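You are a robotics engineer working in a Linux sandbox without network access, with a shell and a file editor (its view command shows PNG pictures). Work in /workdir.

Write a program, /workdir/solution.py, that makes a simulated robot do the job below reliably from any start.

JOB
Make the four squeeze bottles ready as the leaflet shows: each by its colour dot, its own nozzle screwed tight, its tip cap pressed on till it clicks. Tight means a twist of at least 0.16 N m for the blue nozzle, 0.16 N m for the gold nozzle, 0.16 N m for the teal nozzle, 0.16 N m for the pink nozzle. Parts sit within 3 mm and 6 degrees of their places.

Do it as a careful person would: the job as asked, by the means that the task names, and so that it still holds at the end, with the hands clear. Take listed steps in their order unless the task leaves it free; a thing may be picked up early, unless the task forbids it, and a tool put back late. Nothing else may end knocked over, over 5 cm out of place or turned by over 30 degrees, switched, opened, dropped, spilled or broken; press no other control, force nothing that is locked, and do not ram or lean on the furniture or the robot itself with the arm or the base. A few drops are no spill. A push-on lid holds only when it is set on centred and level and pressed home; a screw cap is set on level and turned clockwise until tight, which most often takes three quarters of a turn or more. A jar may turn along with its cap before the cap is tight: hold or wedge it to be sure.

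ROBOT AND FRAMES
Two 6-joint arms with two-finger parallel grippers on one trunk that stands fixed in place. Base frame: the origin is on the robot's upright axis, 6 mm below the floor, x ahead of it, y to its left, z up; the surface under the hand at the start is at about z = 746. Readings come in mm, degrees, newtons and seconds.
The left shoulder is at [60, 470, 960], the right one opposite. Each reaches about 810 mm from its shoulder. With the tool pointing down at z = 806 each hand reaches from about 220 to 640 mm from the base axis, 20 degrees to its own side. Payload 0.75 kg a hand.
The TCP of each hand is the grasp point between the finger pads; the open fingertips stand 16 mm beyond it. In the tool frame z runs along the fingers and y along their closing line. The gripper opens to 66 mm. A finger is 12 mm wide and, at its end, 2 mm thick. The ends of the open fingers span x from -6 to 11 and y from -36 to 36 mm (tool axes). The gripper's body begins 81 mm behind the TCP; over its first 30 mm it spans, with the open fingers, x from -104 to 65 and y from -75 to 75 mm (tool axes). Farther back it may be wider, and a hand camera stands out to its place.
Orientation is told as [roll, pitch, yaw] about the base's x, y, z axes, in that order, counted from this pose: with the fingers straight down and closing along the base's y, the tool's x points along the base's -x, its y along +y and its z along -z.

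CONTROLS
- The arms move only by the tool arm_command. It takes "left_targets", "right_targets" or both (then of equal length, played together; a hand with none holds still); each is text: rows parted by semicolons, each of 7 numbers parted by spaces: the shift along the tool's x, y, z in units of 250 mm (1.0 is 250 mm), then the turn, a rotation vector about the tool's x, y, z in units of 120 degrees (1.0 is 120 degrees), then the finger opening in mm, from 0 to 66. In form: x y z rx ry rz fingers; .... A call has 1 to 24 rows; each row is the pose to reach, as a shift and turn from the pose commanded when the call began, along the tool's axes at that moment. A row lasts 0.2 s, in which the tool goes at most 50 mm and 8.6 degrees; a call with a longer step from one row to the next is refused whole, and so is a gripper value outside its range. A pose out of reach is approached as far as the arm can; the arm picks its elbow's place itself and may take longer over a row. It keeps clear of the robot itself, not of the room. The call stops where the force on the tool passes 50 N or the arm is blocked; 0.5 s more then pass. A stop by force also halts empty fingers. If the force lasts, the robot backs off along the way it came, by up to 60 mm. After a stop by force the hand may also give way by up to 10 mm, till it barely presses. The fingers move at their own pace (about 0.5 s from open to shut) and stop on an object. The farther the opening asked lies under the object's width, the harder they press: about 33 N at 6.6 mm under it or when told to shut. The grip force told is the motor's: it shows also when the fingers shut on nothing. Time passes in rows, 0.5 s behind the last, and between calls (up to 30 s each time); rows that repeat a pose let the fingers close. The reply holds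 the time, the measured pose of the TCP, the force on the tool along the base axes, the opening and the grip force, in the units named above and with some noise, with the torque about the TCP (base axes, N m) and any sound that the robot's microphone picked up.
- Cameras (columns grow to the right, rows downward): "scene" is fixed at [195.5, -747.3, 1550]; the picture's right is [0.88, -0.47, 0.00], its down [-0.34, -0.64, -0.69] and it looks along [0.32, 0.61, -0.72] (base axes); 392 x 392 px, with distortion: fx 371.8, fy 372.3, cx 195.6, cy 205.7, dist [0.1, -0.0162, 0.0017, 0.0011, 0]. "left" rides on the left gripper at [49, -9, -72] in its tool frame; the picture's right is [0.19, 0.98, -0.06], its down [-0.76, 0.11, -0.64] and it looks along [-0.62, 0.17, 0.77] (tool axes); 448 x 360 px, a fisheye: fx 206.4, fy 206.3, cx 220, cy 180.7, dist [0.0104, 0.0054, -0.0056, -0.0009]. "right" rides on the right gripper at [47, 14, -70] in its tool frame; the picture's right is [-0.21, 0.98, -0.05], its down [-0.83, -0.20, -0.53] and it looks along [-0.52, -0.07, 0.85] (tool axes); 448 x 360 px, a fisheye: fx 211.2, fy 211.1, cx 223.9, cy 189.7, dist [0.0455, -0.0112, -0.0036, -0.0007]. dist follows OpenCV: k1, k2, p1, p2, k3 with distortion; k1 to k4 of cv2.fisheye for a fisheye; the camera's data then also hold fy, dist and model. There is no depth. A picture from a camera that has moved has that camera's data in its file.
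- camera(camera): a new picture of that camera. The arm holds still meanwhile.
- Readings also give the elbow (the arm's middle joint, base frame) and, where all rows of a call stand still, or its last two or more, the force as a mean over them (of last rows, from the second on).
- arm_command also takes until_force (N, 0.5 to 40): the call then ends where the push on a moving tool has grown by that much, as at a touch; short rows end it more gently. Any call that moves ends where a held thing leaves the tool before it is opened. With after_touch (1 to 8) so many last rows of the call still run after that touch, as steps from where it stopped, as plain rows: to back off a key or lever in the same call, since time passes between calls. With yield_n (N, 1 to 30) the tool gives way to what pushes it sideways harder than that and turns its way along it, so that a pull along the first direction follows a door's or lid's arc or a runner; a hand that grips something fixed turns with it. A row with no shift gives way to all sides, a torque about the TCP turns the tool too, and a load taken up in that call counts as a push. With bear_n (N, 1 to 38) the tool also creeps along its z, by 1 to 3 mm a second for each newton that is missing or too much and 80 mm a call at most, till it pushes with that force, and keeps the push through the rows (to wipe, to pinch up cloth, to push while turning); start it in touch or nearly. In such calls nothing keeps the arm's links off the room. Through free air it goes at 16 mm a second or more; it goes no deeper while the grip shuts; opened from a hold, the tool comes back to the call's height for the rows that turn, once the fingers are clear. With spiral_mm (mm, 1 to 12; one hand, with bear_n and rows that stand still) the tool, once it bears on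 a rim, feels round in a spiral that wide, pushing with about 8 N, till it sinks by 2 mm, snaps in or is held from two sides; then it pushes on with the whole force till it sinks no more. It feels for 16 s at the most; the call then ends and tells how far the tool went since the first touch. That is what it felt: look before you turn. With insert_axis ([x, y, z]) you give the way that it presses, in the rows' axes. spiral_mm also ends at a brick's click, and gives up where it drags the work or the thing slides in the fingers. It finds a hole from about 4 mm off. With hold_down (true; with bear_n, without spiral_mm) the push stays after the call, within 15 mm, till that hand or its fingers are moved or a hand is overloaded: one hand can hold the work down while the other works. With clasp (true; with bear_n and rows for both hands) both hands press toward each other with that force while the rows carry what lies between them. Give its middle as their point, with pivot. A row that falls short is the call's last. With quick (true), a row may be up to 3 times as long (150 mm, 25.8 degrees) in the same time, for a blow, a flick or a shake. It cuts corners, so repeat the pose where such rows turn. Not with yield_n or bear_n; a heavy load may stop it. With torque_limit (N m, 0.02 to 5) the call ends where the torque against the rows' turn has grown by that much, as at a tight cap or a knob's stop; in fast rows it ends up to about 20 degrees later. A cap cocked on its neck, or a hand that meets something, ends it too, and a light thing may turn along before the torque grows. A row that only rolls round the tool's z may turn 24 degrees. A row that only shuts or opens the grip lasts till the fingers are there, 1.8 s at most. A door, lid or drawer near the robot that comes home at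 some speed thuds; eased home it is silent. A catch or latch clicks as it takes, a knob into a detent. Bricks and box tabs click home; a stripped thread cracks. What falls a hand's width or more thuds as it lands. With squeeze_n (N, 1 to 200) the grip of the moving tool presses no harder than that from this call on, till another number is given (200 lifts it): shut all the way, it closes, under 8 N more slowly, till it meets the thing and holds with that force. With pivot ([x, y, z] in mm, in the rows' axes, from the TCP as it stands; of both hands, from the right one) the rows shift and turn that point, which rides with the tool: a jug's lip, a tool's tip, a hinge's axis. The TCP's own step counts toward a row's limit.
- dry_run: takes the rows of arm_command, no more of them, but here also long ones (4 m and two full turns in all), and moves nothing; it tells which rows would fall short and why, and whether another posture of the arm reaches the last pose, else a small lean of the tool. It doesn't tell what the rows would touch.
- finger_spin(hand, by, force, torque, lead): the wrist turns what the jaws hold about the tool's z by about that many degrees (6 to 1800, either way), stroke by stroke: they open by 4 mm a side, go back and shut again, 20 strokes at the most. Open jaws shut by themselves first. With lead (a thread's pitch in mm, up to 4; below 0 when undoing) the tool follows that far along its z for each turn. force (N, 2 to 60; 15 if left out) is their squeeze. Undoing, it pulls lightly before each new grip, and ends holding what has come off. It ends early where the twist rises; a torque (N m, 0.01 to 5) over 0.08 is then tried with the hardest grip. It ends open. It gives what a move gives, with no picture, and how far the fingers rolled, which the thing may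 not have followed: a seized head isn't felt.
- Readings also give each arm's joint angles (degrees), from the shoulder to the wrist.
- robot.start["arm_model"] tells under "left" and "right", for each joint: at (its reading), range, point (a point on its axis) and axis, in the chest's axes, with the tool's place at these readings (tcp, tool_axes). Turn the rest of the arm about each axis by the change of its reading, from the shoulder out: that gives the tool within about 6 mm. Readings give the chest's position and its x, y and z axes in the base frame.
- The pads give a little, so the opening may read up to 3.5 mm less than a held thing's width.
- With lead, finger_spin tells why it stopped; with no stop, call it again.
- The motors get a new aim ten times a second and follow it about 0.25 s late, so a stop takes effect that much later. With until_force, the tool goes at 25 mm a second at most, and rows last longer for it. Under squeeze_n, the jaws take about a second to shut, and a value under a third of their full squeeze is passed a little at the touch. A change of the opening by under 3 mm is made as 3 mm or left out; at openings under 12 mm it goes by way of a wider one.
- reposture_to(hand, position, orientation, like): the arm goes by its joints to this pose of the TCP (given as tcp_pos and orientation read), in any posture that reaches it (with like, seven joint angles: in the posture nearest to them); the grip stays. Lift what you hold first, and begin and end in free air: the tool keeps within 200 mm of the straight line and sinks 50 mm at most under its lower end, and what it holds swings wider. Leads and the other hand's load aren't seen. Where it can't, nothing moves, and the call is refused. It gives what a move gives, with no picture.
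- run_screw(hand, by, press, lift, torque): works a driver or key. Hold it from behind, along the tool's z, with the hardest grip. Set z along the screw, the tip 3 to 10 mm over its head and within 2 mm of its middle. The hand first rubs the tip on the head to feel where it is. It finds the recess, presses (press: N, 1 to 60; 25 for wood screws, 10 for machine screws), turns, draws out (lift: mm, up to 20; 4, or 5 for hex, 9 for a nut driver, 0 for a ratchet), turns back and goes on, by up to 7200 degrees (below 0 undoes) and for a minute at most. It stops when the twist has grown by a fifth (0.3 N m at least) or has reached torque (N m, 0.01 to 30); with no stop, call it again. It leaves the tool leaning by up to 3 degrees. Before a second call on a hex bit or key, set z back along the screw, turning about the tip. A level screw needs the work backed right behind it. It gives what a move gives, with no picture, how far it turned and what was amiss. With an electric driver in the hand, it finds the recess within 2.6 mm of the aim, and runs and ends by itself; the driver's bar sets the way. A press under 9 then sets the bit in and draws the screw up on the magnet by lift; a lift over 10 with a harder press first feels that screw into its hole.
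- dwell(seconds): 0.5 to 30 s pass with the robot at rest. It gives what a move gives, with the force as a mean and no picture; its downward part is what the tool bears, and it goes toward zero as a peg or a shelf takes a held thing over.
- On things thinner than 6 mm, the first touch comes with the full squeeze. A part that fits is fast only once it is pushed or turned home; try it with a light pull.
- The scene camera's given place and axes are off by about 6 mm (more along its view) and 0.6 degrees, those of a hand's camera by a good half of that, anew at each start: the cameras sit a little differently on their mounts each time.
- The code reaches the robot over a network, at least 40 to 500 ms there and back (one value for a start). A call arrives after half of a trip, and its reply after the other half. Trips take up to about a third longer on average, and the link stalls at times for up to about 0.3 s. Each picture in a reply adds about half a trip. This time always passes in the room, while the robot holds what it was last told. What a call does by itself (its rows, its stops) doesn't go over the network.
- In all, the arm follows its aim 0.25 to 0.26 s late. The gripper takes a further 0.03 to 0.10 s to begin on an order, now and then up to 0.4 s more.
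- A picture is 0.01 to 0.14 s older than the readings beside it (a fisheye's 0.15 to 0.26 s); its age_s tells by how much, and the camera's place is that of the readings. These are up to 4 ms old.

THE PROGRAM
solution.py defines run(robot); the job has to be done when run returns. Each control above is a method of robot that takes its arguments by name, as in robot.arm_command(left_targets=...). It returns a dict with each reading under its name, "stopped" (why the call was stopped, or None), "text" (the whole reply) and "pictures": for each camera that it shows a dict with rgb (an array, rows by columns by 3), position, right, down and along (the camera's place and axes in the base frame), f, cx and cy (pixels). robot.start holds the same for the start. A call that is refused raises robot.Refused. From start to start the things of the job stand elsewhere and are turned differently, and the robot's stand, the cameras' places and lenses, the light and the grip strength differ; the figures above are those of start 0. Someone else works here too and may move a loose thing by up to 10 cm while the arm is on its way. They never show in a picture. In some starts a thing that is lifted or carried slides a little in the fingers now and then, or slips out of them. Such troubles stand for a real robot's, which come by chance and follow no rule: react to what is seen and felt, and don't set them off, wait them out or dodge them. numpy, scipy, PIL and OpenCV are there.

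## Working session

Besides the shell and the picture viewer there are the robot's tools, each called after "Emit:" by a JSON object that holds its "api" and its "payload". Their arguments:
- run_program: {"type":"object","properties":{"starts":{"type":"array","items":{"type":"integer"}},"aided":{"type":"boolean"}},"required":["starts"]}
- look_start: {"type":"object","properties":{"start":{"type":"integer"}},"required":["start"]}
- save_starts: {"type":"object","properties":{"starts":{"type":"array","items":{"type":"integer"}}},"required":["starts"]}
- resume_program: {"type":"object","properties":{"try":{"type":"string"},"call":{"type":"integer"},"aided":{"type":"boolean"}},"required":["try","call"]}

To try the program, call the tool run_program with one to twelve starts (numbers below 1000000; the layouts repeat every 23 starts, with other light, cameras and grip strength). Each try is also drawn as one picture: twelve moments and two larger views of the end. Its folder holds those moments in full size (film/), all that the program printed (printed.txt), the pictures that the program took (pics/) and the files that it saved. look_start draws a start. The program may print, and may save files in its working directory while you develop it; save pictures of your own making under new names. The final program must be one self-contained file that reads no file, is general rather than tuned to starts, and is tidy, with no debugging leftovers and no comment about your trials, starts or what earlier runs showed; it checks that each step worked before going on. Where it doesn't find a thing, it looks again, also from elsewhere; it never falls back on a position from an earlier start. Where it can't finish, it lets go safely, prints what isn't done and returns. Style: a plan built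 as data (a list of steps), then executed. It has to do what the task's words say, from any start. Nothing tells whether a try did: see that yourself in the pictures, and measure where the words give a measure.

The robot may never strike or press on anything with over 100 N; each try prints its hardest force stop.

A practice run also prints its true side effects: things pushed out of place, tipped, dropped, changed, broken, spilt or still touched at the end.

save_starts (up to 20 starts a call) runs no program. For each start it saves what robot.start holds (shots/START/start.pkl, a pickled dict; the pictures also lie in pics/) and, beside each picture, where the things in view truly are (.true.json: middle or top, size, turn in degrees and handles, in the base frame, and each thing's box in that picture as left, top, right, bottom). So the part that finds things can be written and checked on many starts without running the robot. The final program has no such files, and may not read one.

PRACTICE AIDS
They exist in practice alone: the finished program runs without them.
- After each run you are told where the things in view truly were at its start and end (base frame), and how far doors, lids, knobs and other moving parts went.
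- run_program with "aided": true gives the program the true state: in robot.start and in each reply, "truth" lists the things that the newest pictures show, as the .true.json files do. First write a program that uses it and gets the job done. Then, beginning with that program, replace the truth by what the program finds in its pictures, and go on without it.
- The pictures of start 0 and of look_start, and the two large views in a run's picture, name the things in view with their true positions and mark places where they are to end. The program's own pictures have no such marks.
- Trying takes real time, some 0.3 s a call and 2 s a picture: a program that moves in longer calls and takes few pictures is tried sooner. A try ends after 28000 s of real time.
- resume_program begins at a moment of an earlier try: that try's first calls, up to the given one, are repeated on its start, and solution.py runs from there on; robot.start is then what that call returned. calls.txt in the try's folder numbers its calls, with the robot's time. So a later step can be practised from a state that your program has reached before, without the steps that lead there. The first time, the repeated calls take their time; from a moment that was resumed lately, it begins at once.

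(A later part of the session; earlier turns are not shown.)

Emit:
{"api": "run_program", "payload": {"starts": [400,401,402,403,404,405,406,407,408,409,410,411]}}

```text
start 400: the program ran to its end; ended at 3830 s after 3250 calls; force stops 0; side effects: none; picture: runs/069_start400/film.png
truly, at the start (base frame, mm): squeeze bottle holder middle [624.0, 87.0, 760.0], turned -116.0 degrees; blue squeeze bottle middle [696.0, 341.0, 798.0], turned -151.0 degrees; gold squeeze bottle middle [360.0, 348.0, 788.0], turned 25.0 degrees; teal squeeze bottle middle [435.0, 317.0, 788.0], turned 70.0 degrees; pink squeeze bottle middle [618.0, 360.0, 798.0], turned -25.0 degrees; blue nozzle middle [628.0, -353.0, 755.0], turned 68.0 degrees; gold nozzle middle [637.0, -275.0, 764.0], turned 78.0 degrees; teal nozzle middle [646.0, -86.0, 764.0], turned 148.0 degrees; pink nozzle middle [547.0, -292.0, 764.0], turned 33.0 degrees; blue tip cap middle [406.0, -133.0, 756.0], turned 71.0 degrees; gold tip cap middle [308.0, -291.0, 746.0], turned 12.0 degrees; teal tip cap middle [421.0, -189.0, 756.0], turned -170.0 degrees; pink tip cap middle [471.0, -302.0, 756.0], turned -93.0 degrees; nozzle board middle [562.0, -224.0, 745.0], turned -79.0 degrees; bottle board middle [645.0, 400.0, 745.0], turned -101.0 degrees
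truly, at the end (base frame, mm): squeeze bottle holder middle [621.0, 89.0, 760.0], turned -117.0 degrees; blue squeeze bottle middle [672.0, 173.0, 800.0], turned 152.0 degrees; gold squeeze bottle middle [643.0, 114.0, 800.0], turned -29.0 degrees; teal squeeze bottle middle [613.0, 56.0, 800.0], turned -29.0 degrees; pink squeeze bottle middle [583.0, -1.0, 800.0], turned -117.0 degrees; blue nozzle middle [672.0, 173.0, 857.0], turned 87.0 degrees; gold nozzle middle [643.0, 114.0, 857.0], turned 120.0 degrees; teal nozzle middle [613.0, 56.0, 857.0], turned 82.0 degrees; pink nozzle middle [583.0, -1.0, 857.0], turned -140.0 degrees; blue tip cap middle [672.0, 173.0, 877.0], turned 153.0 degrees; gold tip cap middle [643.0, 114.0, 877.0], turned -11.0 degrees; teal tip cap middle [613.0, 56.0, 877.0], turned -135.0 degrees; pink tip cap middle [583.0, -1.0, 877.0], turned -175.0 degrees; bottle board middle [645.0, 400.0, 745.0], turned -101.0 degrees; nozzle board middle [562.0, -224.0, 745.0], turned -78.0 degrees
Setback: the pink pocket is not where it was
All four bottles are ready.

start 401: the program ran to its end; ended at 2741 s after 2179 calls; force stops 0; side effects: none; picture: runs/069_start401/film.png
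truly, at the start (base frame, mm): squeeze bottle holder middle [510.0, 122.0, 752.0], turned 15.0 degrees; blue squeeze bottle middle [454.0, 318.0, 788.0], turned -72.0 degrees; gold squeeze bottle middle [657.0, 418.0, 788.0], turned 75.0 degrees; teal squeeze bottle middle [372.0, 452.0, 788.0], turned 135.0 degrees; pink squeeze bottle middle [577.0, 522.0, 788.0], turned 65.0 degrees; blue nozzle middle [673.0, -262.0, 752.0], turned 80.0 degrees; gold nozzle middle [630.0, -148.0, 755.0], turned 22.0 degrees; teal nozzle middle [681.0, -211.0, 755.0], turned -58.0 degrees; pink nozzle middle [599.0, -215.0, 752.0], turned 133.0 degrees; blue tip cap middle [479.0, -192.0, 747.0], turned -131.0 degrees; gold tip cap middle [488.0, -351.0, 748.0], turned 92.0 degrees; teal tip cap middle [415.0, -145.0, 747.0], turned 97.0 degrees; pink tip cap middle [506.0, -256.0, 748.0], turned -145.0 degrees
truly, at the end (base frame, mm): squeeze bottle holder middle [510.0, 121.0, 752.0], turned 15.0 degrees; blue squeeze bottle middle [418.0, 104.0, 791.0], turned -76.0 degrees; gold squeeze bottle middle [478.0, 120.0, 791.0], turned 103.0 degrees; teal squeeze bottle middle [539.0, 137.0, 791.0], turned -76.0 degrees; pink squeeze bottle middle [599.0, 153.0, 791.0], turned -76.0 degrees; blue nozzle middle [418.0, 104.0, 845.0], turned 1.0 degrees; gold nozzle middle [478.0, 120.0, 845.0], turned -61.0 degrees; teal nozzle middle [539.0, 137.0, 845.0], turned 4.0 degrees; pink nozzle middle [599.0, 153.0, 845.0], turned -58.0 degrees; blue tip cap middle [418.0, 104.0, 864.0], turned -112.0 degrees; gold tip cap middle [478.0, 120.0, 864.0], turned -117.0 degrees; teal tip cap middle [539.0, 137.0, 864.0], turned -134.0 degrees; pink tip cap middle [599.0, 153.0, 864.0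], turned -78.0 degrees; bottle board middle [523.0, 387.0, 737.0], turned -71.0 degrees
All four bottles are ready.

start 402: the program ran to its end; ended at 2807 s after 2089 calls; force stops 0; side effects: none; picture: runs/069_start402/film.png
truly, at the start (base frame, mm): squeeze bottle holder middle [494.0, 27.0, 767.0], turned -177.0 degrees; blue squeeze bottle middle [553.0, 433.0, 804.0], turned -33.0 degrees; gold squeeze bottle middle [525.0, 236.0, 804.0], turned -84.0 degrees; teal squeeze bottle middle [376.0, 244.0, 804.0], turned -150.0 degrees; pink squeeze bottle middle [387.0, 340.0, 804.0], turned -86.0 degrees; blue nozzle middle [729.0, -368.0, 759.0], turned -172.0 degrees; gold nozzle middle [589.0, -150.0, 771.0], turned -60.0 degrees; teal nozzle middle [638.0, -280.0, 771.0], turned 10.0 degrees; pink nozzle middle [526.0, -261.0, 771.0], turned 114.0 degrees; blue tip cap middle [463.0, -226.0, 763.0], turned 98.0 degrees; gold tip cap middle [440.0, -387.0, 754.0], turned 103.0 degrees; teal tip cap middle [421.0, -208.0, 763.0], turned 127.0 degrees; pink tip cap middle [467.0, -309.0, 763.0], turned -172.0 degrees; bottle board middle [474.0, 344.0, 753.0], turned -92.0 degrees; nozzle board middle [557.0, -242.0, 753.0], turned -67.0 degrees
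truly, at the end (base frame, mm): squeeze bottle holder middle [492.0, 30.0, 767.0], turned -178.0 degrees; blue squeeze bottle middle [588.0, 26.0, 807.0], turned -88.0 degrees; gold squeeze bottle middle [524.0, 24.0, 807.0], turned 0.0 degrees; teal squeeze bottle middle [460.0, 22.0, 807.0], turned 0.0 degrees; pink squeeze bottle middle [397.0, 20.0, 807.0], turned 179.0 degrees; blue nozzle middle [588.0, 26.0, 862.0], turned 135.0 degrees; gold nozzle middle [524.0, 24.0, 862.0], turned -3.0 degrees; teal nozzle middle [460.0, 22.0, 862.0], turned 40.0 degrees; pink nozzle middle [397.0, 20.0, 862.0], turned -64.0 degrees; blue tip cap middle [588.0, 26.0, 880.0], turned -106.0 degrees; gold tip cap middle [524.0, 24.0, 880.0], turned -100.0 degrees; teal tip cap middle [460.0, 22.0, 880.0], turned -113.0 degrees; bottle board middle [474.0, 344.0, 753.0], turned -92.0 degrees; nozzle board middle [557.0, -242.0, 753.0], turned -67.0 degrees
All four bottles are ready.

start 403: the program ran to its end; ended at 3789 s after 2633 calls; force stops 0; side effects: none; picture: runs/069_start403/film.png
truly, at the start (base frame, mm): squeeze bottle holder middle [532.0, 26.0, 763.0], turned 123.0 degrees; blue squeeze bottle middle [641.0, 309.0, 800.0], turned -171.0 degrees; gold squeeze bottle middle [514.0, 327.0, 800.0], turned -156.0 degrees; teal squeeze bottle middle [441.0, 238.0, 791.0], turned -174.0 degrees; pink squeeze bottle middle [416.0, 464.0, 800.0], turned 15.0 degrees; blue nozzle middle [497.0, -161.0, 767.0], turned -25.0 degrees; gold nozzle middle [630.0, -214.0, 767.0], turned 118.0 degrees; teal nozzle middle [548.0, -331.0, 767.0], turned -141.0 degrees; pink nozzle middle [506.0, -261.0, 767.0], turned 9.0 degrees; blue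 tip cap middle [366.0, -195.0, 759.0], turned 150.0 degrees; gold tip cap middle [371.0, -352.0, 759.0], turned 63.0 degrees; teal tip cap middle [425.0, -108.0, 750.0], turned 4.0 degrees; pink tip cap middle [253.0, -184.0, 750.0], turned -155.0 degrees; nozzle board middle [505.0, -244.0, 748.0], turned -92.0 degrees; bottle board middle [530.0, 373.0, 748.0], turned -93.0 degrees
truly, at the end (base frame, mm): squeeze bottle holder middle [530.0, 25.0, 763.0], turned 122.0 degrees; blue squeeze bottle middle [574.0, -59.0, 803.0], turned 120.0 degrees; gold squeeze bottle middle [540.0, -6.0, 803.0], turned -150.0 degrees; teal squeeze bottle middle [507.0, 48.0, 803.0], turned -151.0 degrees; pink squeeze bottle middle [474.0, 102.0, 803.0], turned -151.0 degrees; blue nozzle middle [574.0, -59.0, 858.0], turned -141.0 degrees; gold nozzle middle [540.0, -6.0, 858.0], turned -96.0 degrees; teal nozzle middle [507.0, 48.0, 858.0], turned -80.0 degrees; pink nozzle middle [474.0, 102.0, 858.0], turned -126.0 degrees; blue tip cap middle [574.0, -59.0, 876.0], turned -122.0 degrees; gold tip cap middle [540.0, -6.0, 876.0], turned 179.0 degrees; teal tip cap middle [507.0, 48.0, 876.0], turned 155.0 degrees; pink tip cap middle [474.0, 102.0, 876.0], turned -134.0 degrees; bottle board middle [530.0, 373.0, 748.0], turned -93.0 degrees; nozzle board middle [505.0, -244.0, 748.0], turned -92.0 degrees
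Setback: the blue nozzle has not stayed in its place
All four bottles are ready.

start 404: the program ran to its end; ended at 3084 s after 2436 calls; force stops 0; side effects: none; picture: runs/069_start404/film.png
truly, at the start (base frame, mm): squeeze bottle holder middle [521.0, -8.0, 756.0], turned -26.0 degrees; blue squeeze bottle middle [597.0, 197.0, 792.0], turned 145.0 degrees; gold squeeze bottle middle [390.0, 392.0, 792.0], turned -122.0 degrees; teal squeeze bottle middle [414.0, 173.0, 792.0], turned -24.0 degrees; pink squeeze bottle middle [523.0, 294.0, 792.0], turned -49.0 degrees; blue nozzle middle [668.0, -382.0, 760.0], turned -75.0 degrees; gold nozzle middle [531.0, -311.0, 760.0], turned 60.0 degrees; teal nozzle middle [624.0, -443.0, 760.0], turned 42.0 degrees; pink nozzle middle [669.0, -239.0, 760.0], turned 151.0 degrees; blue tip cap middle [480.0, -368.0, 752.0], turned -176.0 degrees; gold tip cap middle [423.0, -388.0, 752.0], turned 140.0 degrees; teal tip cap middle [360.0, -247.0, 744.0], turned 16.0 degrees; pink tip cap middle [433.0, -448.0, 752.0], turned 153.0 degrees; nozzle board middle [563.0, -332.0, 742.0], turned -91.0 degrees; bottle board middle [487.0, 286.0, 742.0], turned -95.0 degrees
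truly, at the end (base frame, mm): squeeze bottle holder middle [521.0, -7.0, 756.0], turned -26.0 degrees; blue squeeze bottle middle [441.0, 40.0, 795.0], turned 152.0 degrees; gold squeeze bottle middle [497.0, 13.0, 795.0], turned 152.0 degrees; teal squeeze bottle middle [552.0, -14.0, 795.0], turned 63.0 degrees; pink squeeze bottle middle [608.0, -41.0, 795.0], turned 62.0 degrees; blue nozzle middle [441.0, 40.0, 848.0], turned 133.0 degrees; gold nozzle middle [497.0, 13.0, 848.0], turned 110.0 degrees; teal nozzle middle [552.0, -14.0, 848.0], turned 110.0 degrees; pink nozzle middle [608.0, -41.0, 848.0], turned 113.0 degrees; blue tip cap middle [441.0, 40.0, 866.0], turned -79.0 degrees; gold tip cap middle [497.0, 13.0, 866.0], turned -88.0 degrees; teal tip cap middle [552.0, -14.0, 866.0], turned -156.0 degrees; pink tip cap middle [608.0, -41.0, 866.0], turned -112.0 degrees; bottle board middle [487.0, 286.0, 742.0], turned -95.0 degrees; nozzle board middle [563.0, -332.0, 742.0], turned -91.0 degrees
All four bottles are ready.

start 405: the program ran to its end; ended at 3673 s after 2691 calls; force stops 0; side effects: none; picture: runs/069_start405/film.png
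truly, at the start (base frame, mm): squeeze bottle holder middle [512.0, -97.0, 755.0], turned 180.0 degrees; blue squeeze bottle middle [576.0, 126.0, 792.0], turned 21.0 degrees; gold squeeze bottle middle [390.0, 193.0, 792.0], turned -124.0 degrees; teal squeeze bottle middle [525.0, 262.0, 792.0], turned -14.0 degrees; pink squeeze bottle middle [368.0, 307.0, 792.0], turned -69.0 degrees; blue nozzle middle [596.0, -441.0, 766.0], turned 153.0 degrees; gold nozzle middle [677.0, -246.0, 759.0], turned 58.0 degrees; teal nozzle middle [660.0, -387.0, 759.0], turned -164.0 degrees; pink nozzle middle [576.0, -323.0, 759.0], turned 106.0 degrees; blue tip cap middle [469.0, -300.0, 751.0], turned 169.0 degrees; gold tip cap middle [489.0, -514.0, 742.0], turned 176.0 degrees; teal tip cap middle [394.0, -363.0, 751.0], turned -57.0 degrees; pink tip cap middle [303.0, -269.0, 742.0], turned -90.0 degrees; nozzle board middle [534.0, -363.0, 740.0], turned -95.0 degrees; bottle board middle [526.0, 232.0, 740.0], turned -79.0 degrees
truly, at the end (base frame, mm): squeeze bottle holder middle [511.0, -97.0, 755.0], turned 179.0 degrees; blue squeeze bottle middle [607.0, -106.0, 795.0], turned 88.0 degrees; gold squeeze bottle middle [543.0, -106.0, 795.0], turned 179.0 degrees; teal squeeze bottle middle [479.0, -105.0, 795.0], turned 87.0 degrees; pink squeeze bottle middle [415.0, -104.0, 795.0], turned 177.0 degrees; blue nozzle middle [607.0, -106.0, 850.0], turned 107.0 degrees; gold nozzle middle [543.0, -106.0, 850.0], turned 110.0 degrees; teal nozzle middle [479.0, -105.0, 850.0], turned 150.0 degrees; pink nozzle middle [415.0, -104.0, 850.0], turned 119.0 degrees; blue tip cap middle [607.0, -106.0, 870.0], turned -165.0 degrees; gold tip cap middle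 [543.0, -106.0, 869.0], turned -129.0 degrees; teal tip cap middle [479.0, -105.0, 869.0], turned -162.0 degrees; pink tip cap middle [415.0, -104.0, 869.0], turned 162.0 degrees; nozzle board middle [534.0, -363.0, 740.0], turned -95.0 degrees; bottle board middle [526.0, 232.0, 740.0], turned -79.0 degrees
All four bottles are ready.

start 406: the program ran to its end; ended at 3421 s after 2259 calls; force stops 0; side effects: none; picture: runs/069_start406/film.png
truly, at the start (base frame, mm): squeeze bottle holder middle [535.0, -112.0, 768.0], turned 164.0 degrees; blue squeeze bottle middle [511.0, 181.0, 806.0], turned -143.0 degrees; gold squeeze bottle middle [670.0, 253.0, 806.0], turned 5.0 degrees; teal squeeze bottle middle [559.0, 297.0, 806.0], turned -45.0 degrees; pink squeeze bottle middle [521.0, 100.0, 806.0], turned 2.0 degrees; blue nozzle middle [595.0, -486.0, 773.0], turned 166.0 degrees; gold nozzle middle [589.0, -347.0, 773.0], turned 73.0 degrees; teal nozzle middle [576.0, -543.0, 773.0], turned 33.0 degrees; pink nozzle middle [499.0, -384.0, 773.0], turned 28.0 degrees; blue tip cap middle [360.0, -364.0, 755.0], turned -29.0 degrees; gold tip cap middle [212.0, -382.0, 755.0], turned 90.0 degrees; teal tip cap middle [410.0, -357.0, 765.0], turned 43.0 degrees; pink tip cap middle [275.0, -328.0, 755.0], turned -83.0 degrees; nozzle board middle [500.0, -456.0, 753.0], turned -102.0 degrees; bottle rack leaflet middle [811.0, -215.0, 886.0], turned -101.0 degrees
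truly, at the end (base frame, mm): squeeze bottle holder middle [534.0, -112.0, 768.0], turned 164.0 degrees; blue squeeze bottle middle [627.0, -146.0, 809.0], turned 163.0 degrees; gold squeeze bottle middle [563.0, -128.0, 809.0], turned -107.0 degrees; teal squeeze bottle middle [501.0, -111.0, 809.0], turned 73.0 degrees; pink squeeze bottle middle [439.0, -93.0, 809.0], turned -17.0 degrees; blue nozzle middle [627.0, -146.0, 865.0], turned -21.0 degrees; gold nozzle middle [563.0, -128.0, 865.0], turned -39.0 degrees; teal nozzle middle [501.0, -111.0, 865.0], turned -28.0 degrees; pink nozzle middle [439.0, -93.0, 865.0], turned -98.0 degrees; blue tip cap middle [627.0, -146.0, 884.0], turned -107.0 degrees; gold tip cap middle [563.0, -128.0, 884.0], turned -96.0 degrees; teal tip cap middle [501.0, -111.0, 884.0], turned -168.0 degrees; pink tip cap middle [439.0, -93.0, 884.0], turned -168.0 degrees; nozzle board middle [500.0, -456.0, 753.0], turned -102.0 degrees
Setback: the blue pocket is not where it was
All four bottles are ready.

start 407: the program ran to its end; ended at 3217 s after 2427 calls; force stops 0; side effects: none; picture: runs/069_start407/film.png
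truly, at the start (base frame, mm): squeeze bottle holder middle [542.0, 33.0, 750.0], turned -34.0 degrees; blue squeeze bottle middle [718.0, 371.0, 787.0], turned 73.0 degrees; gold squeeze bottle middle [506.0, 312.0, 787.0], turned 122.0 degrees; teal squeeze bottle middle [607.0, 273.0, 787.0], turned 87.0 degrees; pink squeeze bottle middle [532.0, 378.0, 787.0], turned -88.0 degrees; blue nozzle middle [563.0, -206.0, 755.0], turned -135.0 degrees; gold nozzle middle [550.0, -287.0, 755.0], turned 89.0 degrees; teal nozzle middle [482.0, -206.0, 755.0], turned 117.0 degrees; pink nozzle middle [638.0, -207.0, 755.0], turned -47.0 degrees; blue tip cap middle [369.0, -236.0, 747.0], turned -144.0 degrees; gold tip cap middle [399.0, -173.0, 747.0], turned -151.0 degrees; teal tip cap middle [447.0, -58.0, 738.0], turned 66.0 degrees; pink tip cap middle [274.0, -101.0, 738.0], turned 119.0 degrees; nozzle board middle [501.0, -241.0, 736.0], turned -112.0 degrees
truly, at the end (base frame, mm): squeeze bottle holder middle [541.0, 33.0, 750.0], turned -34.0 degrees; blue squeeze bottle middle [468.0, 92.0, 789.0], turned -36.0 degrees; gold squeeze bottle middle [520.0, 57.0, 789.0], turned 54.0 degrees; teal squeeze bottle middle [572.0, 22.0, 789.0], turned 145.0 degrees; pink squeeze bottle middle [624.0, -13.0, 789.0], turned 54.0 degrees; blue nozzle middle [468.0, 92.0, 844.0], turned -106.0 degrees; gold nozzle middle [520.0, 57.0, 844.0], turned -107.0 degrees; teal nozzle middle [572.0, 22.0, 844.0], turned -62.0 degrees; pink nozzle middle [624.0, -13.0, 844.0], turned -81.0 degrees; blue tip cap middle [468.0, 92.0, 862.0], turned -138.0 degrees; gold tip cap middle [520.0, 57.0, 862.0], turned -169.0 degrees; teal tip cap middle [572.0, 22.0, 862.0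], turned 138.0 degrees; pink tip cap middle [624.0, -13.0, 862.0], turned -131.0 degrees; nozzle board middle [501.0, -241.0, 736.0], turned -112.0 degrees; bottle board middle [628.0, 301.0, 736.0], turned -105.0 degrees
Setback: the pink pocket is not where it was
All four bottles are ready.

start 408: the program ran to its end; ended at 3383 s after 2099 calls; force stops 0; side effects: none; picture: runs/069_start408/film.png
truly, at the start (base frame, mm): squeeze bottle holder middle [506.0, -75.0, 758.0], turned 11.0 degrees; blue squeeze bottle middle [636.0, 86.0, 795.0], turned 57.0 degrees; gold squeeze bottle middle [645.0, 216.0, 795.0], turned -29.0 degrees; teal squeeze bottle middle [436.0, 209.0, 786.0], turned -93.0 degrees; pink squeeze bottle middle [536.0, 325.0, 795.0], turned 87.0 degrees; blue nozzle middle [599.0, -496.0, 762.0], turned 113.0 degrees; gold nozzle middle [580.0, -276.0, 762.0], turned -140.0 degrees; teal nozzle middle [483.0, -329.0, 762.0], turned -174.0 degrees; pink nozzle middle [608.0, -392.0, 762.0], turned -176.0 degrees; blue tip cap middle [416.0, -317.0, 754.0], turned 52.0 degrees; gold tip cap middle [430.0, -445.0, 754.0], turned 54.0 degrees; teal tip cap middle [419.0, -264.0, 754.0], turned 33.0 degrees; pink tip cap middle [307.0, -301.0, 745.0], turned -72.0 degrees; bottle board middle [602.0, 192.0, 743.0], turned -109.0 degrees; nozzle board middle [523.0, -361.0, 743.0], turned -104.0 degrees
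truly, at the end (base frame, mm): squeeze bottle holder middle [506.0, -76.0, 758.0], turned 11.0 degrees; blue squeeze bottle middle [410.0, -87.0, 798.0], turned 9.0 degrees; gold squeeze bottle middle [473.0, -75.0, 798.0], turned -81.0 degrees; teal squeeze bottle middle [536.0, -62.0, 798.0], turned -80.0 degrees; pink squeeze bottle middle [599.0, -50.0, 798.0], turned -81.0 degrees; blue nozzle middle [410.0, -87.0, 854.0], turned 130.0 degrees; gold nozzle middle [473.0, -75.0, 854.0], turned 133.0 degrees; teal nozzle middle [536.0, -62.0, 854.0], turned 129.0 degrees; pink nozzle middle [599.0, -50.0, 854.0], turned -172.0 degrees; blue tip cap middle [410.0, -87.0, 873.0], turned 170.0 degrees; gold tip cap middle [473.0, -75.0, 873.0], turned 171.0 degrees; teal tip cap middle [536.0, -62.0, 873.0], turned -107.0 degrees; pink tip cap middle [599.0, -50.0, 873.0], turned -170.0 degrees; nozzle board middle [523.0, -361.0, 743.0], turned -104.0 degrees
All four bottles are ready.

start 409: the program ran to its end; ended at 2373 s after 1810 calls; force stops 0; side effects: none; picture: runs/069_start409/film.png
truly, at the start (base frame, mm): squeeze bottle holder middle [473.0, -105.0, 762.0], turned 164.0 degrees; blue squeeze bottle middle [670.0, 306.0, 799.0], turned 82.0 degrees; gold squeeze bottle middle [428.0, 211.0, 799.0], turned 106.0 degrees; teal squeeze bottle middle [634.0, 143.0, 799.0], turned 121.0 degrees; pink squeeze bottle middle [468.0, 285.0, 799.0], turned 164.0 degrees; blue nozzle middle [562.0, -443.0, 766.0], turned 82.0 degrees; gold nozzle middle [485.0, -489.0, 766.0], turned -17.0 degrees; teal nozzle middle [490.0, -295.0, 766.0], turned -12.0 degrees; pink nozzle middle [485.0, -361.0, 766.0], turned -46.0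 degrees; blue tip cap middle [343.0, -371.0, 758.0], turned 32.0 degrees; gold tip cap middle [207.0, -385.0, 749.0], turned 0.0 degrees; teal tip cap middle [376.0, -278.0, 758.0], turned 61.0 degrees; pink tip cap middle [351.0, -316.0, 758.0], turned -112.0 degrees; nozzle board middle [469.0, -381.0, 747.0], turned -101.0 degrees; bottle board middle [567.0, 234.0, 747.0], turned -109.0 degrees
truly, at the end (base frame, mm): squeeze bottle holder middle [474.0, -105.0, 762.0], turned 164.0 degrees; blue squeeze bottle middle [566.0, -139.0, 802.0], turned 73.0 degrees; gold squeeze bottle middle [503.0, -121.0, 802.0], turned 162.0 degrees; teal squeeze bottle middle [440.0, -103.0, 802.0], turned 162.0 degrees; pink squeeze bottle middle [378.0, -85.0, 802.0], turned 72.0 degrees; blue nozzle middle [566.0, -139.0, 859.0], turned -10.0 degrees; gold nozzle middle [503.0, -121.0, 859.0], turned 1.0 degrees; teal nozzle middle [440.0, -103.0, 859.0], turned -71.0 degrees; pink nozzle middle [378.0, -85.0, 859.0], turned -70.0 degrees; blue tip cap middle [566.0, -139.0, 878.0], turned -123.0 degrees; gold tip cap middle [503.0, -121.0, 878.0], turned -180.0 degrees; teal tip cap middle [440.0, -103.0, 878.0], turned 178.0 degrees; pink tip cap middle [378.0, -85.0, 878.0], turned -169.0 degrees; nozzle board middle [469.0, -380.0, 747.0], turned -101.0 degrees; bottle board middle [567.0, 234.0, 747.0], turned -109.0 degrees
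All four bottles are ready.

start 410: the program ran to its end; ended at 3079 s after 2543 calls; force stops 0; side effects: none; picture: runs/069_start410/film.png
truly, at the start (base frame, mm): squeeze bottle holder middle [555.0, 59.0, 755.0], turned -168.0 degrees; blue squeeze bottle middle [540.0, 324.0, 792.0], turned -57.0 degrees; gold squeeze bottle middle [462.0, 452.0, 792.0], turned -171.0 degrees; teal squeeze bottle middle [409.0, 326.0, 792.0], turned -62.0 degrees; pink squeeze bottle middle [632.0, 285.0, 792.0], turned 157.0 degrees; blue nozzle middle [565.0, -203.0, 759.0], turned 158.0 degrees; gold nozzle middle [652.0, -143.0, 750.0], turned -73.0 degrees; teal nozzle middle [447.0, -245.0, 759.0], turned 7.0 degrees; pink nozzle middle [624.0, -356.0, 759.0], turned 102.0 degrees; blue tip cap middle [425.0, -349.0, 751.0], turned -50.0 degrees; gold tip cap middle [370.0, -297.0, 751.0], turned -85.0 degrees; teal tip cap middle [367.0, -174.0, 751.0], turned -3.0 degrees; pink tip cap middle [412.0, -314.0, 755.0], turned 93.0 degrees; nozzle board middle [507.0, -275.0, 740.0], turned -82.0 degrees; bottle board middle [563.0, 363.0, 740.0], turned -105.0 degrees
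truly, at the end (base frame, mm): squeeze bottle holder middle [555.0, 59.0, 755.0], turned -168.0 degrees; blue squeeze bottle middle [649.0, 71.0, 795.0], turned 11.0 degrees; gold squeeze bottle middle [587.0, 58.0, 795.0], turned 10.0 degrees; teal squeeze bottle middle [525.0, 45.0, 795.0], turned -80.0 degrees; pink squeeze bottle middle [463.0, 31.0, 795.0], turned 100.0 degrees; blue nozzle middle [649.0, 71.0, 849.0], turned -89.0 degrees; gold nozzle middle [587.0, 58.0, 849.0], turned 8.0 degrees; teal nozzle middle [525.0, 45.0, 849.0], turned 150.0 degrees; pink nozzle middle [463.0, 31.0, 849.0], turned 114.0 degrees; blue tip cap middle [649.0, 71.0, 868.0], turned -13.0 degrees; gold tip cap middle [587.0, 58.0, 868.0], turned -132.0 degrees; teal tip cap middle [525.0, 45.0, 868.0], turned -122.0 degrees; pink tip cap middle [463.0, 31.0, 868.0], turned 36.0 degrees; bottle board middle [563.0, 363.0, 740.0], turned -105.0 degrees; nozzle board middle [507.0, -275.0, 740.0], turned -82.0 degrees
All four bottles are ready.

start 411: the program ran to its end; ended at 3270 s after 2348 calls; force stops 0; side effects: none; picture: runs/069_start411/film.png
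truly, at the start (base frame, mm): squeeze bottle holder middle [525.0, 68.0, 764.0], turned 169.0 degrees; blue squeeze bottle middle [464.0, 352.0, 801.0], turned -113.0 degrees; gold squeeze bottle middle [405.0, 231.0, 801.0], turned -69.0 degrees; teal squeeze bottle middle [570.0, 286.0, 801.0], turned 110.0 degrees; pink squeeze bottle middle [547.0, 399.0, 801.0], turned -14.0 degrees; blue nozzle middle [673.0, -390.0, 768.0], turned -102.0 degrees; gold nozzle middle [602.0, -158.0, 768.0], turned -55.0 degrees; teal nozzle middle [685.0, -217.0, 765.0], turned 34.0 degrees; pink nozzle middle [508.0, -242.0, 768.0], turned 145.0 degrees; blue tip cap middle [431.0, -243.0, 760.0], turned 172.0 degrees; gold tip cap middle [454.0, -371.0, 760.0], turned 143.0 degrees; teal tip cap middle [321.0, -205.0, 750.0], turned -99.0 degrees; pink tip cap middle [403.0, -358.0, 760.0], turned 122.0 degrees; bottle board middle [532.0, 328.0, 749.0], turned -97.0 degrees; nozzle board middle [522.0, -287.0, 749.0], turned -78.0 degrees
truly, at the end (base frame, mm): squeeze bottle holder middle [525.0, 69.0, 764.0], turned 169.0 degrees; blue squeeze bottle middle [619.0, 43.0, 803.0], turned -12.0 degrees; gold squeeze bottle middle [556.0, 55.0, 803.0], turned -102.0 degrees; teal squeeze bottle middle [492.0, 67.0, 803.0], turned 78.0 degrees; pink squeeze bottle middle [429.0, 79.0, 803.0], turned -103.0 degrees; blue nozzle middle [619.0, 43.0, 859.0], turned 148.0 degrees; gold nozzle middle [556.0, 55.0, 859.0], turned 168.0 degrees; teal nozzle middle [492.0, 67.0, 859.0], turned -16.0 degrees; pink nozzle middle [429.0, 79.0, 859.0], turned 117.0 degrees; blue tip cap middle [619.0, 43.0, 878.0], turned -136.0 degrees; gold tip cap middle [556.0, 55.0, 878.0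], turned -126.0 degrees; teal tip cap middle [492.0, 67.0, 878.0], turned -149.0 degrees; bottle board middle [532.0, 328.0, 749.0], turned -97.0 degrees; nozzle board middle [521.0, -287.0, 749.0], turned -78.0 degrees
Setback: stopped (left hand): the held thing left the tool; the commanded pose is now the measured one
Setback: the teal bottle has slipped out of the fingers
All four bottles are ready.
```

View /workdir/runs/069_start402/film.png

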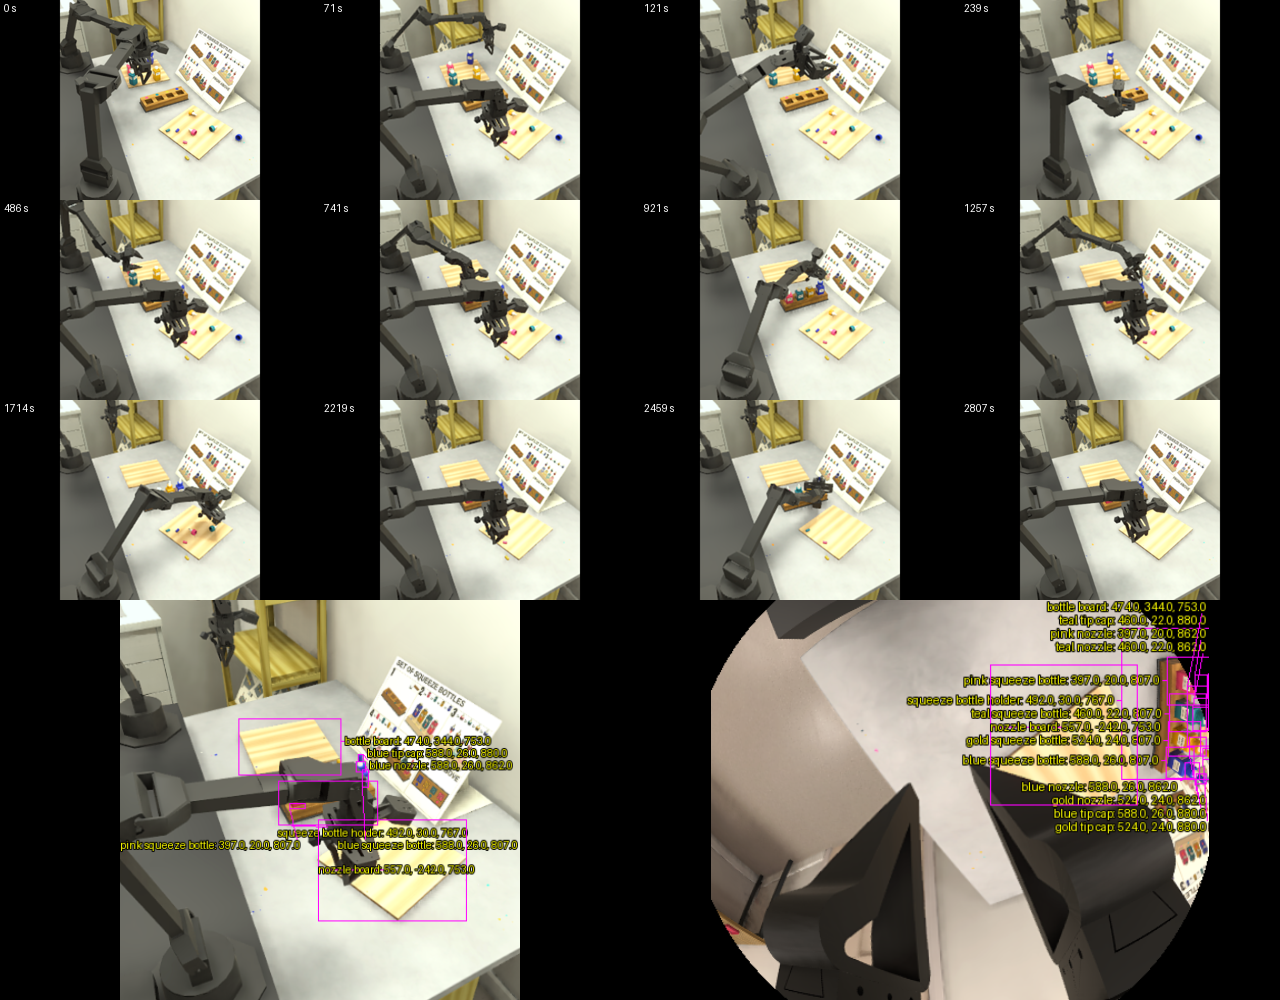

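View /workdir/runs/069_start411/film.png

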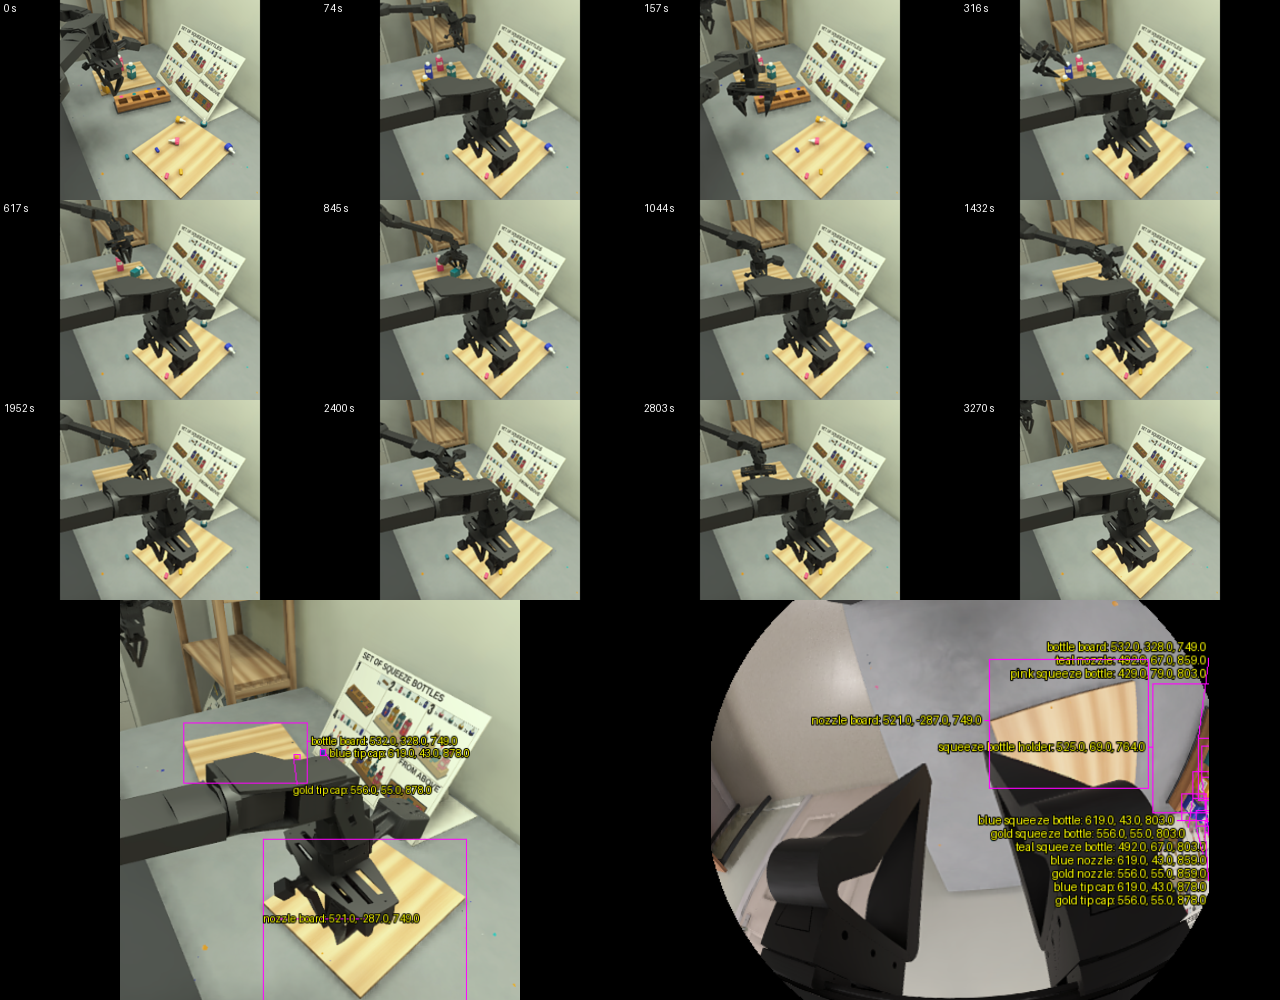

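```bash
cd /workdir; for s in 402 411 403; do ls runs/069_start$s; ls runs/069_start$s/pics | tail -6; ls runs/069_start$s/pics | wc -l; done; head -5 runs/069_start402/calls.txt; cat mont.py
```

```text
calls.txt
film
film.png
pics
printed.txt
solution.py
697_right.json
697_right.png
701_right.json
701_right.png
711_left.json
711_left.png
382
calls.txt
film
film.png
pics
printed.txt
solution.py
873_right.json
873_right.png
879_right.json
879_right.png
888_left.json
888_left.png
436
calls.txt
film
film.png
pics
printed.txt
solution.py
709_right.json
709_right.png
716_right.json
716_right.png
723_right.json
723_right.png
470
1 0.8 s reposture_to
2 4.0 s arm_command
3 5.2 s dwell
4 6.1 s reposture_to
5 10.8 s arm_command
import pickle,cv2,numpy as np,sys
def load(s): return pickle.load(open(f'shots/{s}/start.pkl','rb'))
for k in range(2):
    ims=[]
    for s in range(k*12,k*12+12):
        im=load(s)['pictures']['scene']['rgb'][:,:,::-1].copy()
        cv2.putText(im,str(s),(5,20),0,0.7,(0,0,255),2)
        ims.append(im)
    cv2.imwrite(f'v/m{k}.png',np.vstack([np.hstack(ims[i*4:i*4+4]) for i in range(3)]))
im=load(1)['pictures']['scene']['rgb'][:,:,::-1]
cv2.imwrite('v/s1.png',cv2.resize(im,None,fx=3.5,fy=3.5,interpolation=cv2.INTER_CUBIC))
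```

```bash
cd /workdir; ls -ld --time-style=full-iso runs/069_* exp/solution_069.py | awk '{print $6,$7,$9}'; ls -l --time-style=full-iso runs/069_start400 | awk '{print $6,$7,$9}'; cat > exp/lastpics.py <<'E'
import sys,glob,cv2,numpy as np
rows=[]
for r in sys.argv[2:]:
    f=sorted(glob.glob(f'/workdir/runs/{r}/pics/*.png'),key=lambda p:int(p.split('/')[-1].split('_')[0]))[-3:]
    ims=[]
    for p in f:
        im=cv2.resize(cv2.imread(p),(448,360)); cv2.putText(im,r+' '+p.split('/')[-1],(5,15),0,0.5,(0,0,255),1); ims.append(im)
    rows.append(np.hstack(ims))
cv2.imwrite(f'/workdir/v/{sys.argv[1]}.png',np.vstack(rows))
E
python3 exp/lastpics.py last069 069_start402 069_start411 069_start403
```

```text
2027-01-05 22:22:06.180886498 exp/solution_069.py
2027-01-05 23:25:39.560893518 runs/069_start400
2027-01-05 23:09:30.232852633 runs/069_start401
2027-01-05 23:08:18.608849612 runs/069_start402
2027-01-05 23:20:44.528881074 runs/069_start403
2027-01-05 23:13:54.548863781 runs/069_start404
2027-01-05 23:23:47.420888788 runs/069_start405
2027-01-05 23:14:53.236866257 runs/069_start406
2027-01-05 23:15:22.468867490 runs/069_start407
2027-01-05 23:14:55.600866357 runs/069_start408
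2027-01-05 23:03:20.724837048 runs/069_start409
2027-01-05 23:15:26.288867651 runs/069_start410
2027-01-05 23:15:01.308866597 runs/069_start411
  
1970-01-01 00:00:00.000000000 calls.txt
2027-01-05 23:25:38.772893484 film
1970-01-01 00:00:00.000000000 film.png
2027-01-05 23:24:12.443772346 pics
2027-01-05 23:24:18.947762548 printed.txt
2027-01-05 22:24:24.467018647 solution.py
```

View /workdir/v/last069.png

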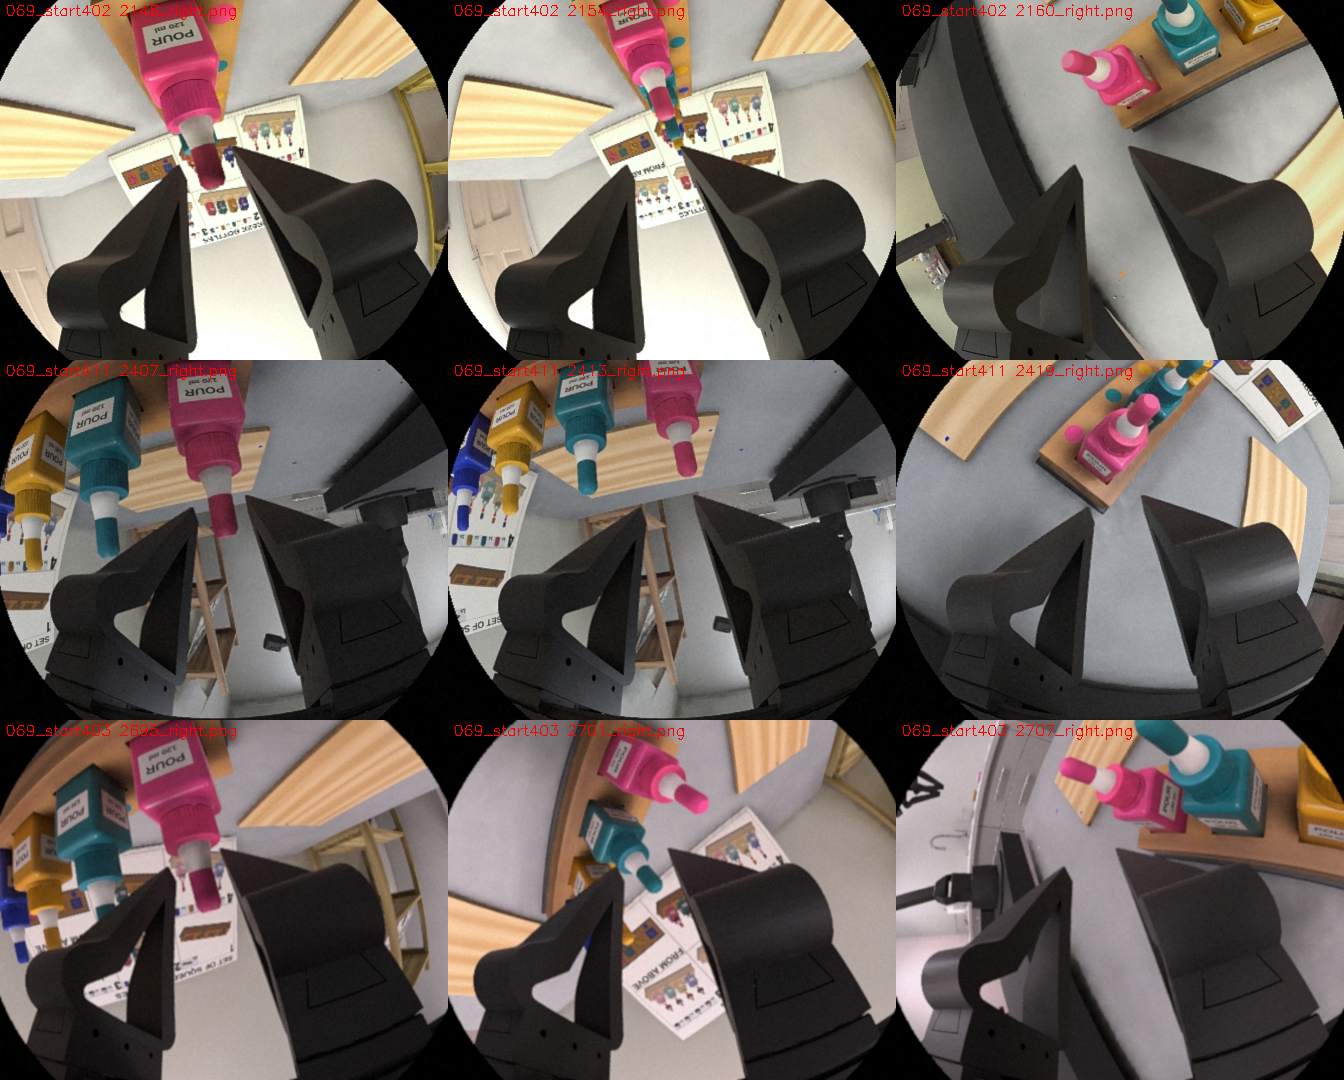

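```bash
cd /workdir; cat runs/069_start403/printed.txt; awk '{$1="";$2="";$3=""; print}' runs/069_start403/calls.txt | sort | uniq -c; grep -v -E "(reposture_to|arm_command|dwell|camera)$" runs/069_start411/calls.txt | head; cat runs/069_start403/pics/2707_right.json; cat exp/ck.py; cat exp/th.py; cat exp/lib.py | head -60
```

```text
Setback: the blue nozzle has not stayed in its place
All four bottles are ready.
    420    arm_command
    232    camera
    739    dwell
   1242    reposture_to
{"position": [477.2, -15.2, 923.8], "right": [0.4758, -0.5136, -0.714], "down": [-0.702, -0.7108, 0.0436], "along": [-0.53, 0.4804, -0.6989], "f": 204.5, "cx": 226.2, "cy": 185.4, "fy": 204.4, "dist": [0.0625, -0.0003, -0.005, -0.0022], "model": "fisheye", "age_s": 0.204}import glob,re,pickle,numpy as np,sys
from scipy.spatial.transform import Rotation as Ro
for f in sorted(glob.glob('/workdir/runs/%s*/trace.txt'%sys.argv[1])):
    L=open(f).read().split('\n'); cur=None; o=[]; pitch=''; iscap=False
    last=0; M=None
    for l in L:
        m=re.match(r'\[(\d+) ',l)
        if not m: continue
        n=int(m[1])
        if ' pick_up ' in l: pitch=re.search(r'pitch(-?\d+)',l)[1]; iscap='cap' in l
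        if ' set_in_place ' in l: cur='g' if iscap else None
        if ' click ' in l and 'HEARD' not in l: cur='T'
        if ' lower ' in l: last=n
        if ' press ' in l and cur:
            k=(n-last-2)//2
            if M is None: M={x[0]:x for x in pickle.load(open(f.replace('trace.txt','moves.pkl'),'rb'))}
            x=M[n]; h=x[2].get('hand','left'); R=Ro.from_euler('xyz',x[3][h+'_orientation'],degrees=True).as_matrix()
            o.append('%s%d:%d%s'%(cur,np.degrees(np.arccos(R[2,2]))*np.sign(-R[2,0]),2+4*k,'+' if 'snap' in l or 'click' in l else '-'))
    if any(x[0]=='T' for x in o): print(f.split('/')[3],*o)
# th.py run: true angle turned per nozzle, and twist against the angle left
import re,glob,sys,pickle,numpy as np
for d in sorted(sum([glob.glob(f'/workdir/runs/{p}*') for p in sys.argv[1:]],[])):
    M=pickle.load(open(d+'/moves.pkl','rb')); o=[]; s=open(d+'/trace.txt').read()
    for n0,c in sorted((int(m[1]),c) for c in('blue','gold','teal','pink') for m in [re.search(r'\[(\d+) \d+s\] tighten '+c,s)] if m):
        A=np.array([(r['tr'][c+' nozzle'][4]-r['tr'][c+' squeeze bottle'][4],r['tr'][c+' nozzle'][2]-r['tr'][c+' squeeze bottle'][2]) for n,k,kw,r in M if n>n0 and c+' nozzle' in r['tr'] and c+' squeeze bottle' in r['tr']])
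        a=np.unwrap(A[:,0],period=360); o.append('%d(%.0f>%.0f)'%(a[0]-a[-1],A[0,1],A[-1,1]))
    print(d[-7:],*o)
import glob,pickle,sys,time,os
for _f in sorted(glob.glob('/workdir/src/p*.py')): exec(compile(open(_f).read(),_f,'exec'))
np.set_printoptions(precision=2,suppress=True,linewidth=200)
def load(run,name='log.pkl'): return pickle.load(open(f'/workdir/runs/{run}/{name}','rb'))
def show(name,ims,cols):
    ims=[np.ascontiguousarray(i).astype(np.uint8) for i in ims]
    while len(ims)%cols: ims.append(ims[0]*0)
    cv2.imwrite(f'/workdir/v/{name}.png',np.vstack([np.hstack(ims[i:i+cols]) for i in range(0,len(ims),cols)])[:,:,::-1])
def truths(L):
    T={}
    for tag,r in L:
        for t in r.get('truth') or []: T.setdefault(t['name'],t)
    return T
def rpose(r,h): return frame(r[h+'_tcp_pos'],Rotation.from_euler('xyz',r[h+'_orientation'],degrees=True).as_matrix()@about('y',180))
def kins(r): return {h:Kinematics([60,470 if h=='left' else -470,959.9],inverse(rpose(r,h))@camera_pose(r['pictures'][h])) for h in HANDS}
def mkview(K,r,h): return View(r['pictures'][h],K[h],K[h].read_joints(rpose(r,h)),r[h+'_grip_width'])
def calib(L,verbose=False):
    K=kins(L[0][1]); C=Calibration(list(K.values()))
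    for tag,r in L:
        if tag in('view','survey'):
            h=list(r['pictures'])[0]; v=mkview(K,r,h); f=search_holder(v,C.shape,C.table+C.shape.height)
            if verbose: print(tag[0]+h[0],'-' if f is None else '%.2f/%d'%(f.quality,f.hits),end=' ')
            if f: C.add(v,f)
    return K,C

class End(BaseException): pass
class Replay:
    class Refused(Exception): pass
    def __init__(s,run,stop=1e9):
        L=load(run); s.start=L[0][1]; s.R={r['n']:('camera',r) for t,r in L[1:]}; s.R.update({n:(k,r) for n,k,kw,r in load(run,'moves.pkl')}); s.n=0; s.stop=stop; s.truth=truths(L)
    def __getattr__(s,k):
        if k.startswith('__'): raise AttributeError(k)
        def g(**kw):
            s.n+=1
            if s.n>s.stop or s.n not in s.R or s.R[s.n][0]!=k: raise End(s.n,k)
            return s.R[s.n][1]
        return g
exec(open('/workdir/exp/dev.py').read())
def scout(run,n,at=None):
    """Worker with the state of checkpoint n and the readings of call at."""
    R=Replay(run); S=Worker(R); load_state(S,load(run,f'state{n}.pkl')); set_at(S,R,at or n); return S,R
def set_at(S,R,at):
    st=dict(R.start)
    for k in sorted(R.R):
        if k<=at: st.update(R.R[k][1])
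    for a in S.arms: a.reply=st
def rows_of(R,n,run):
    kw=[m[2] for m in load(run,'moves.pkl') if m[0]==n][0]; h='left' if 'left_targets' in kw else 'right'
    r=np.array([x.split() for x in kw[h+'_targets'].split(';')],float); return frame(250*r[:,:3],turn(120*r[:,3:6]))
```

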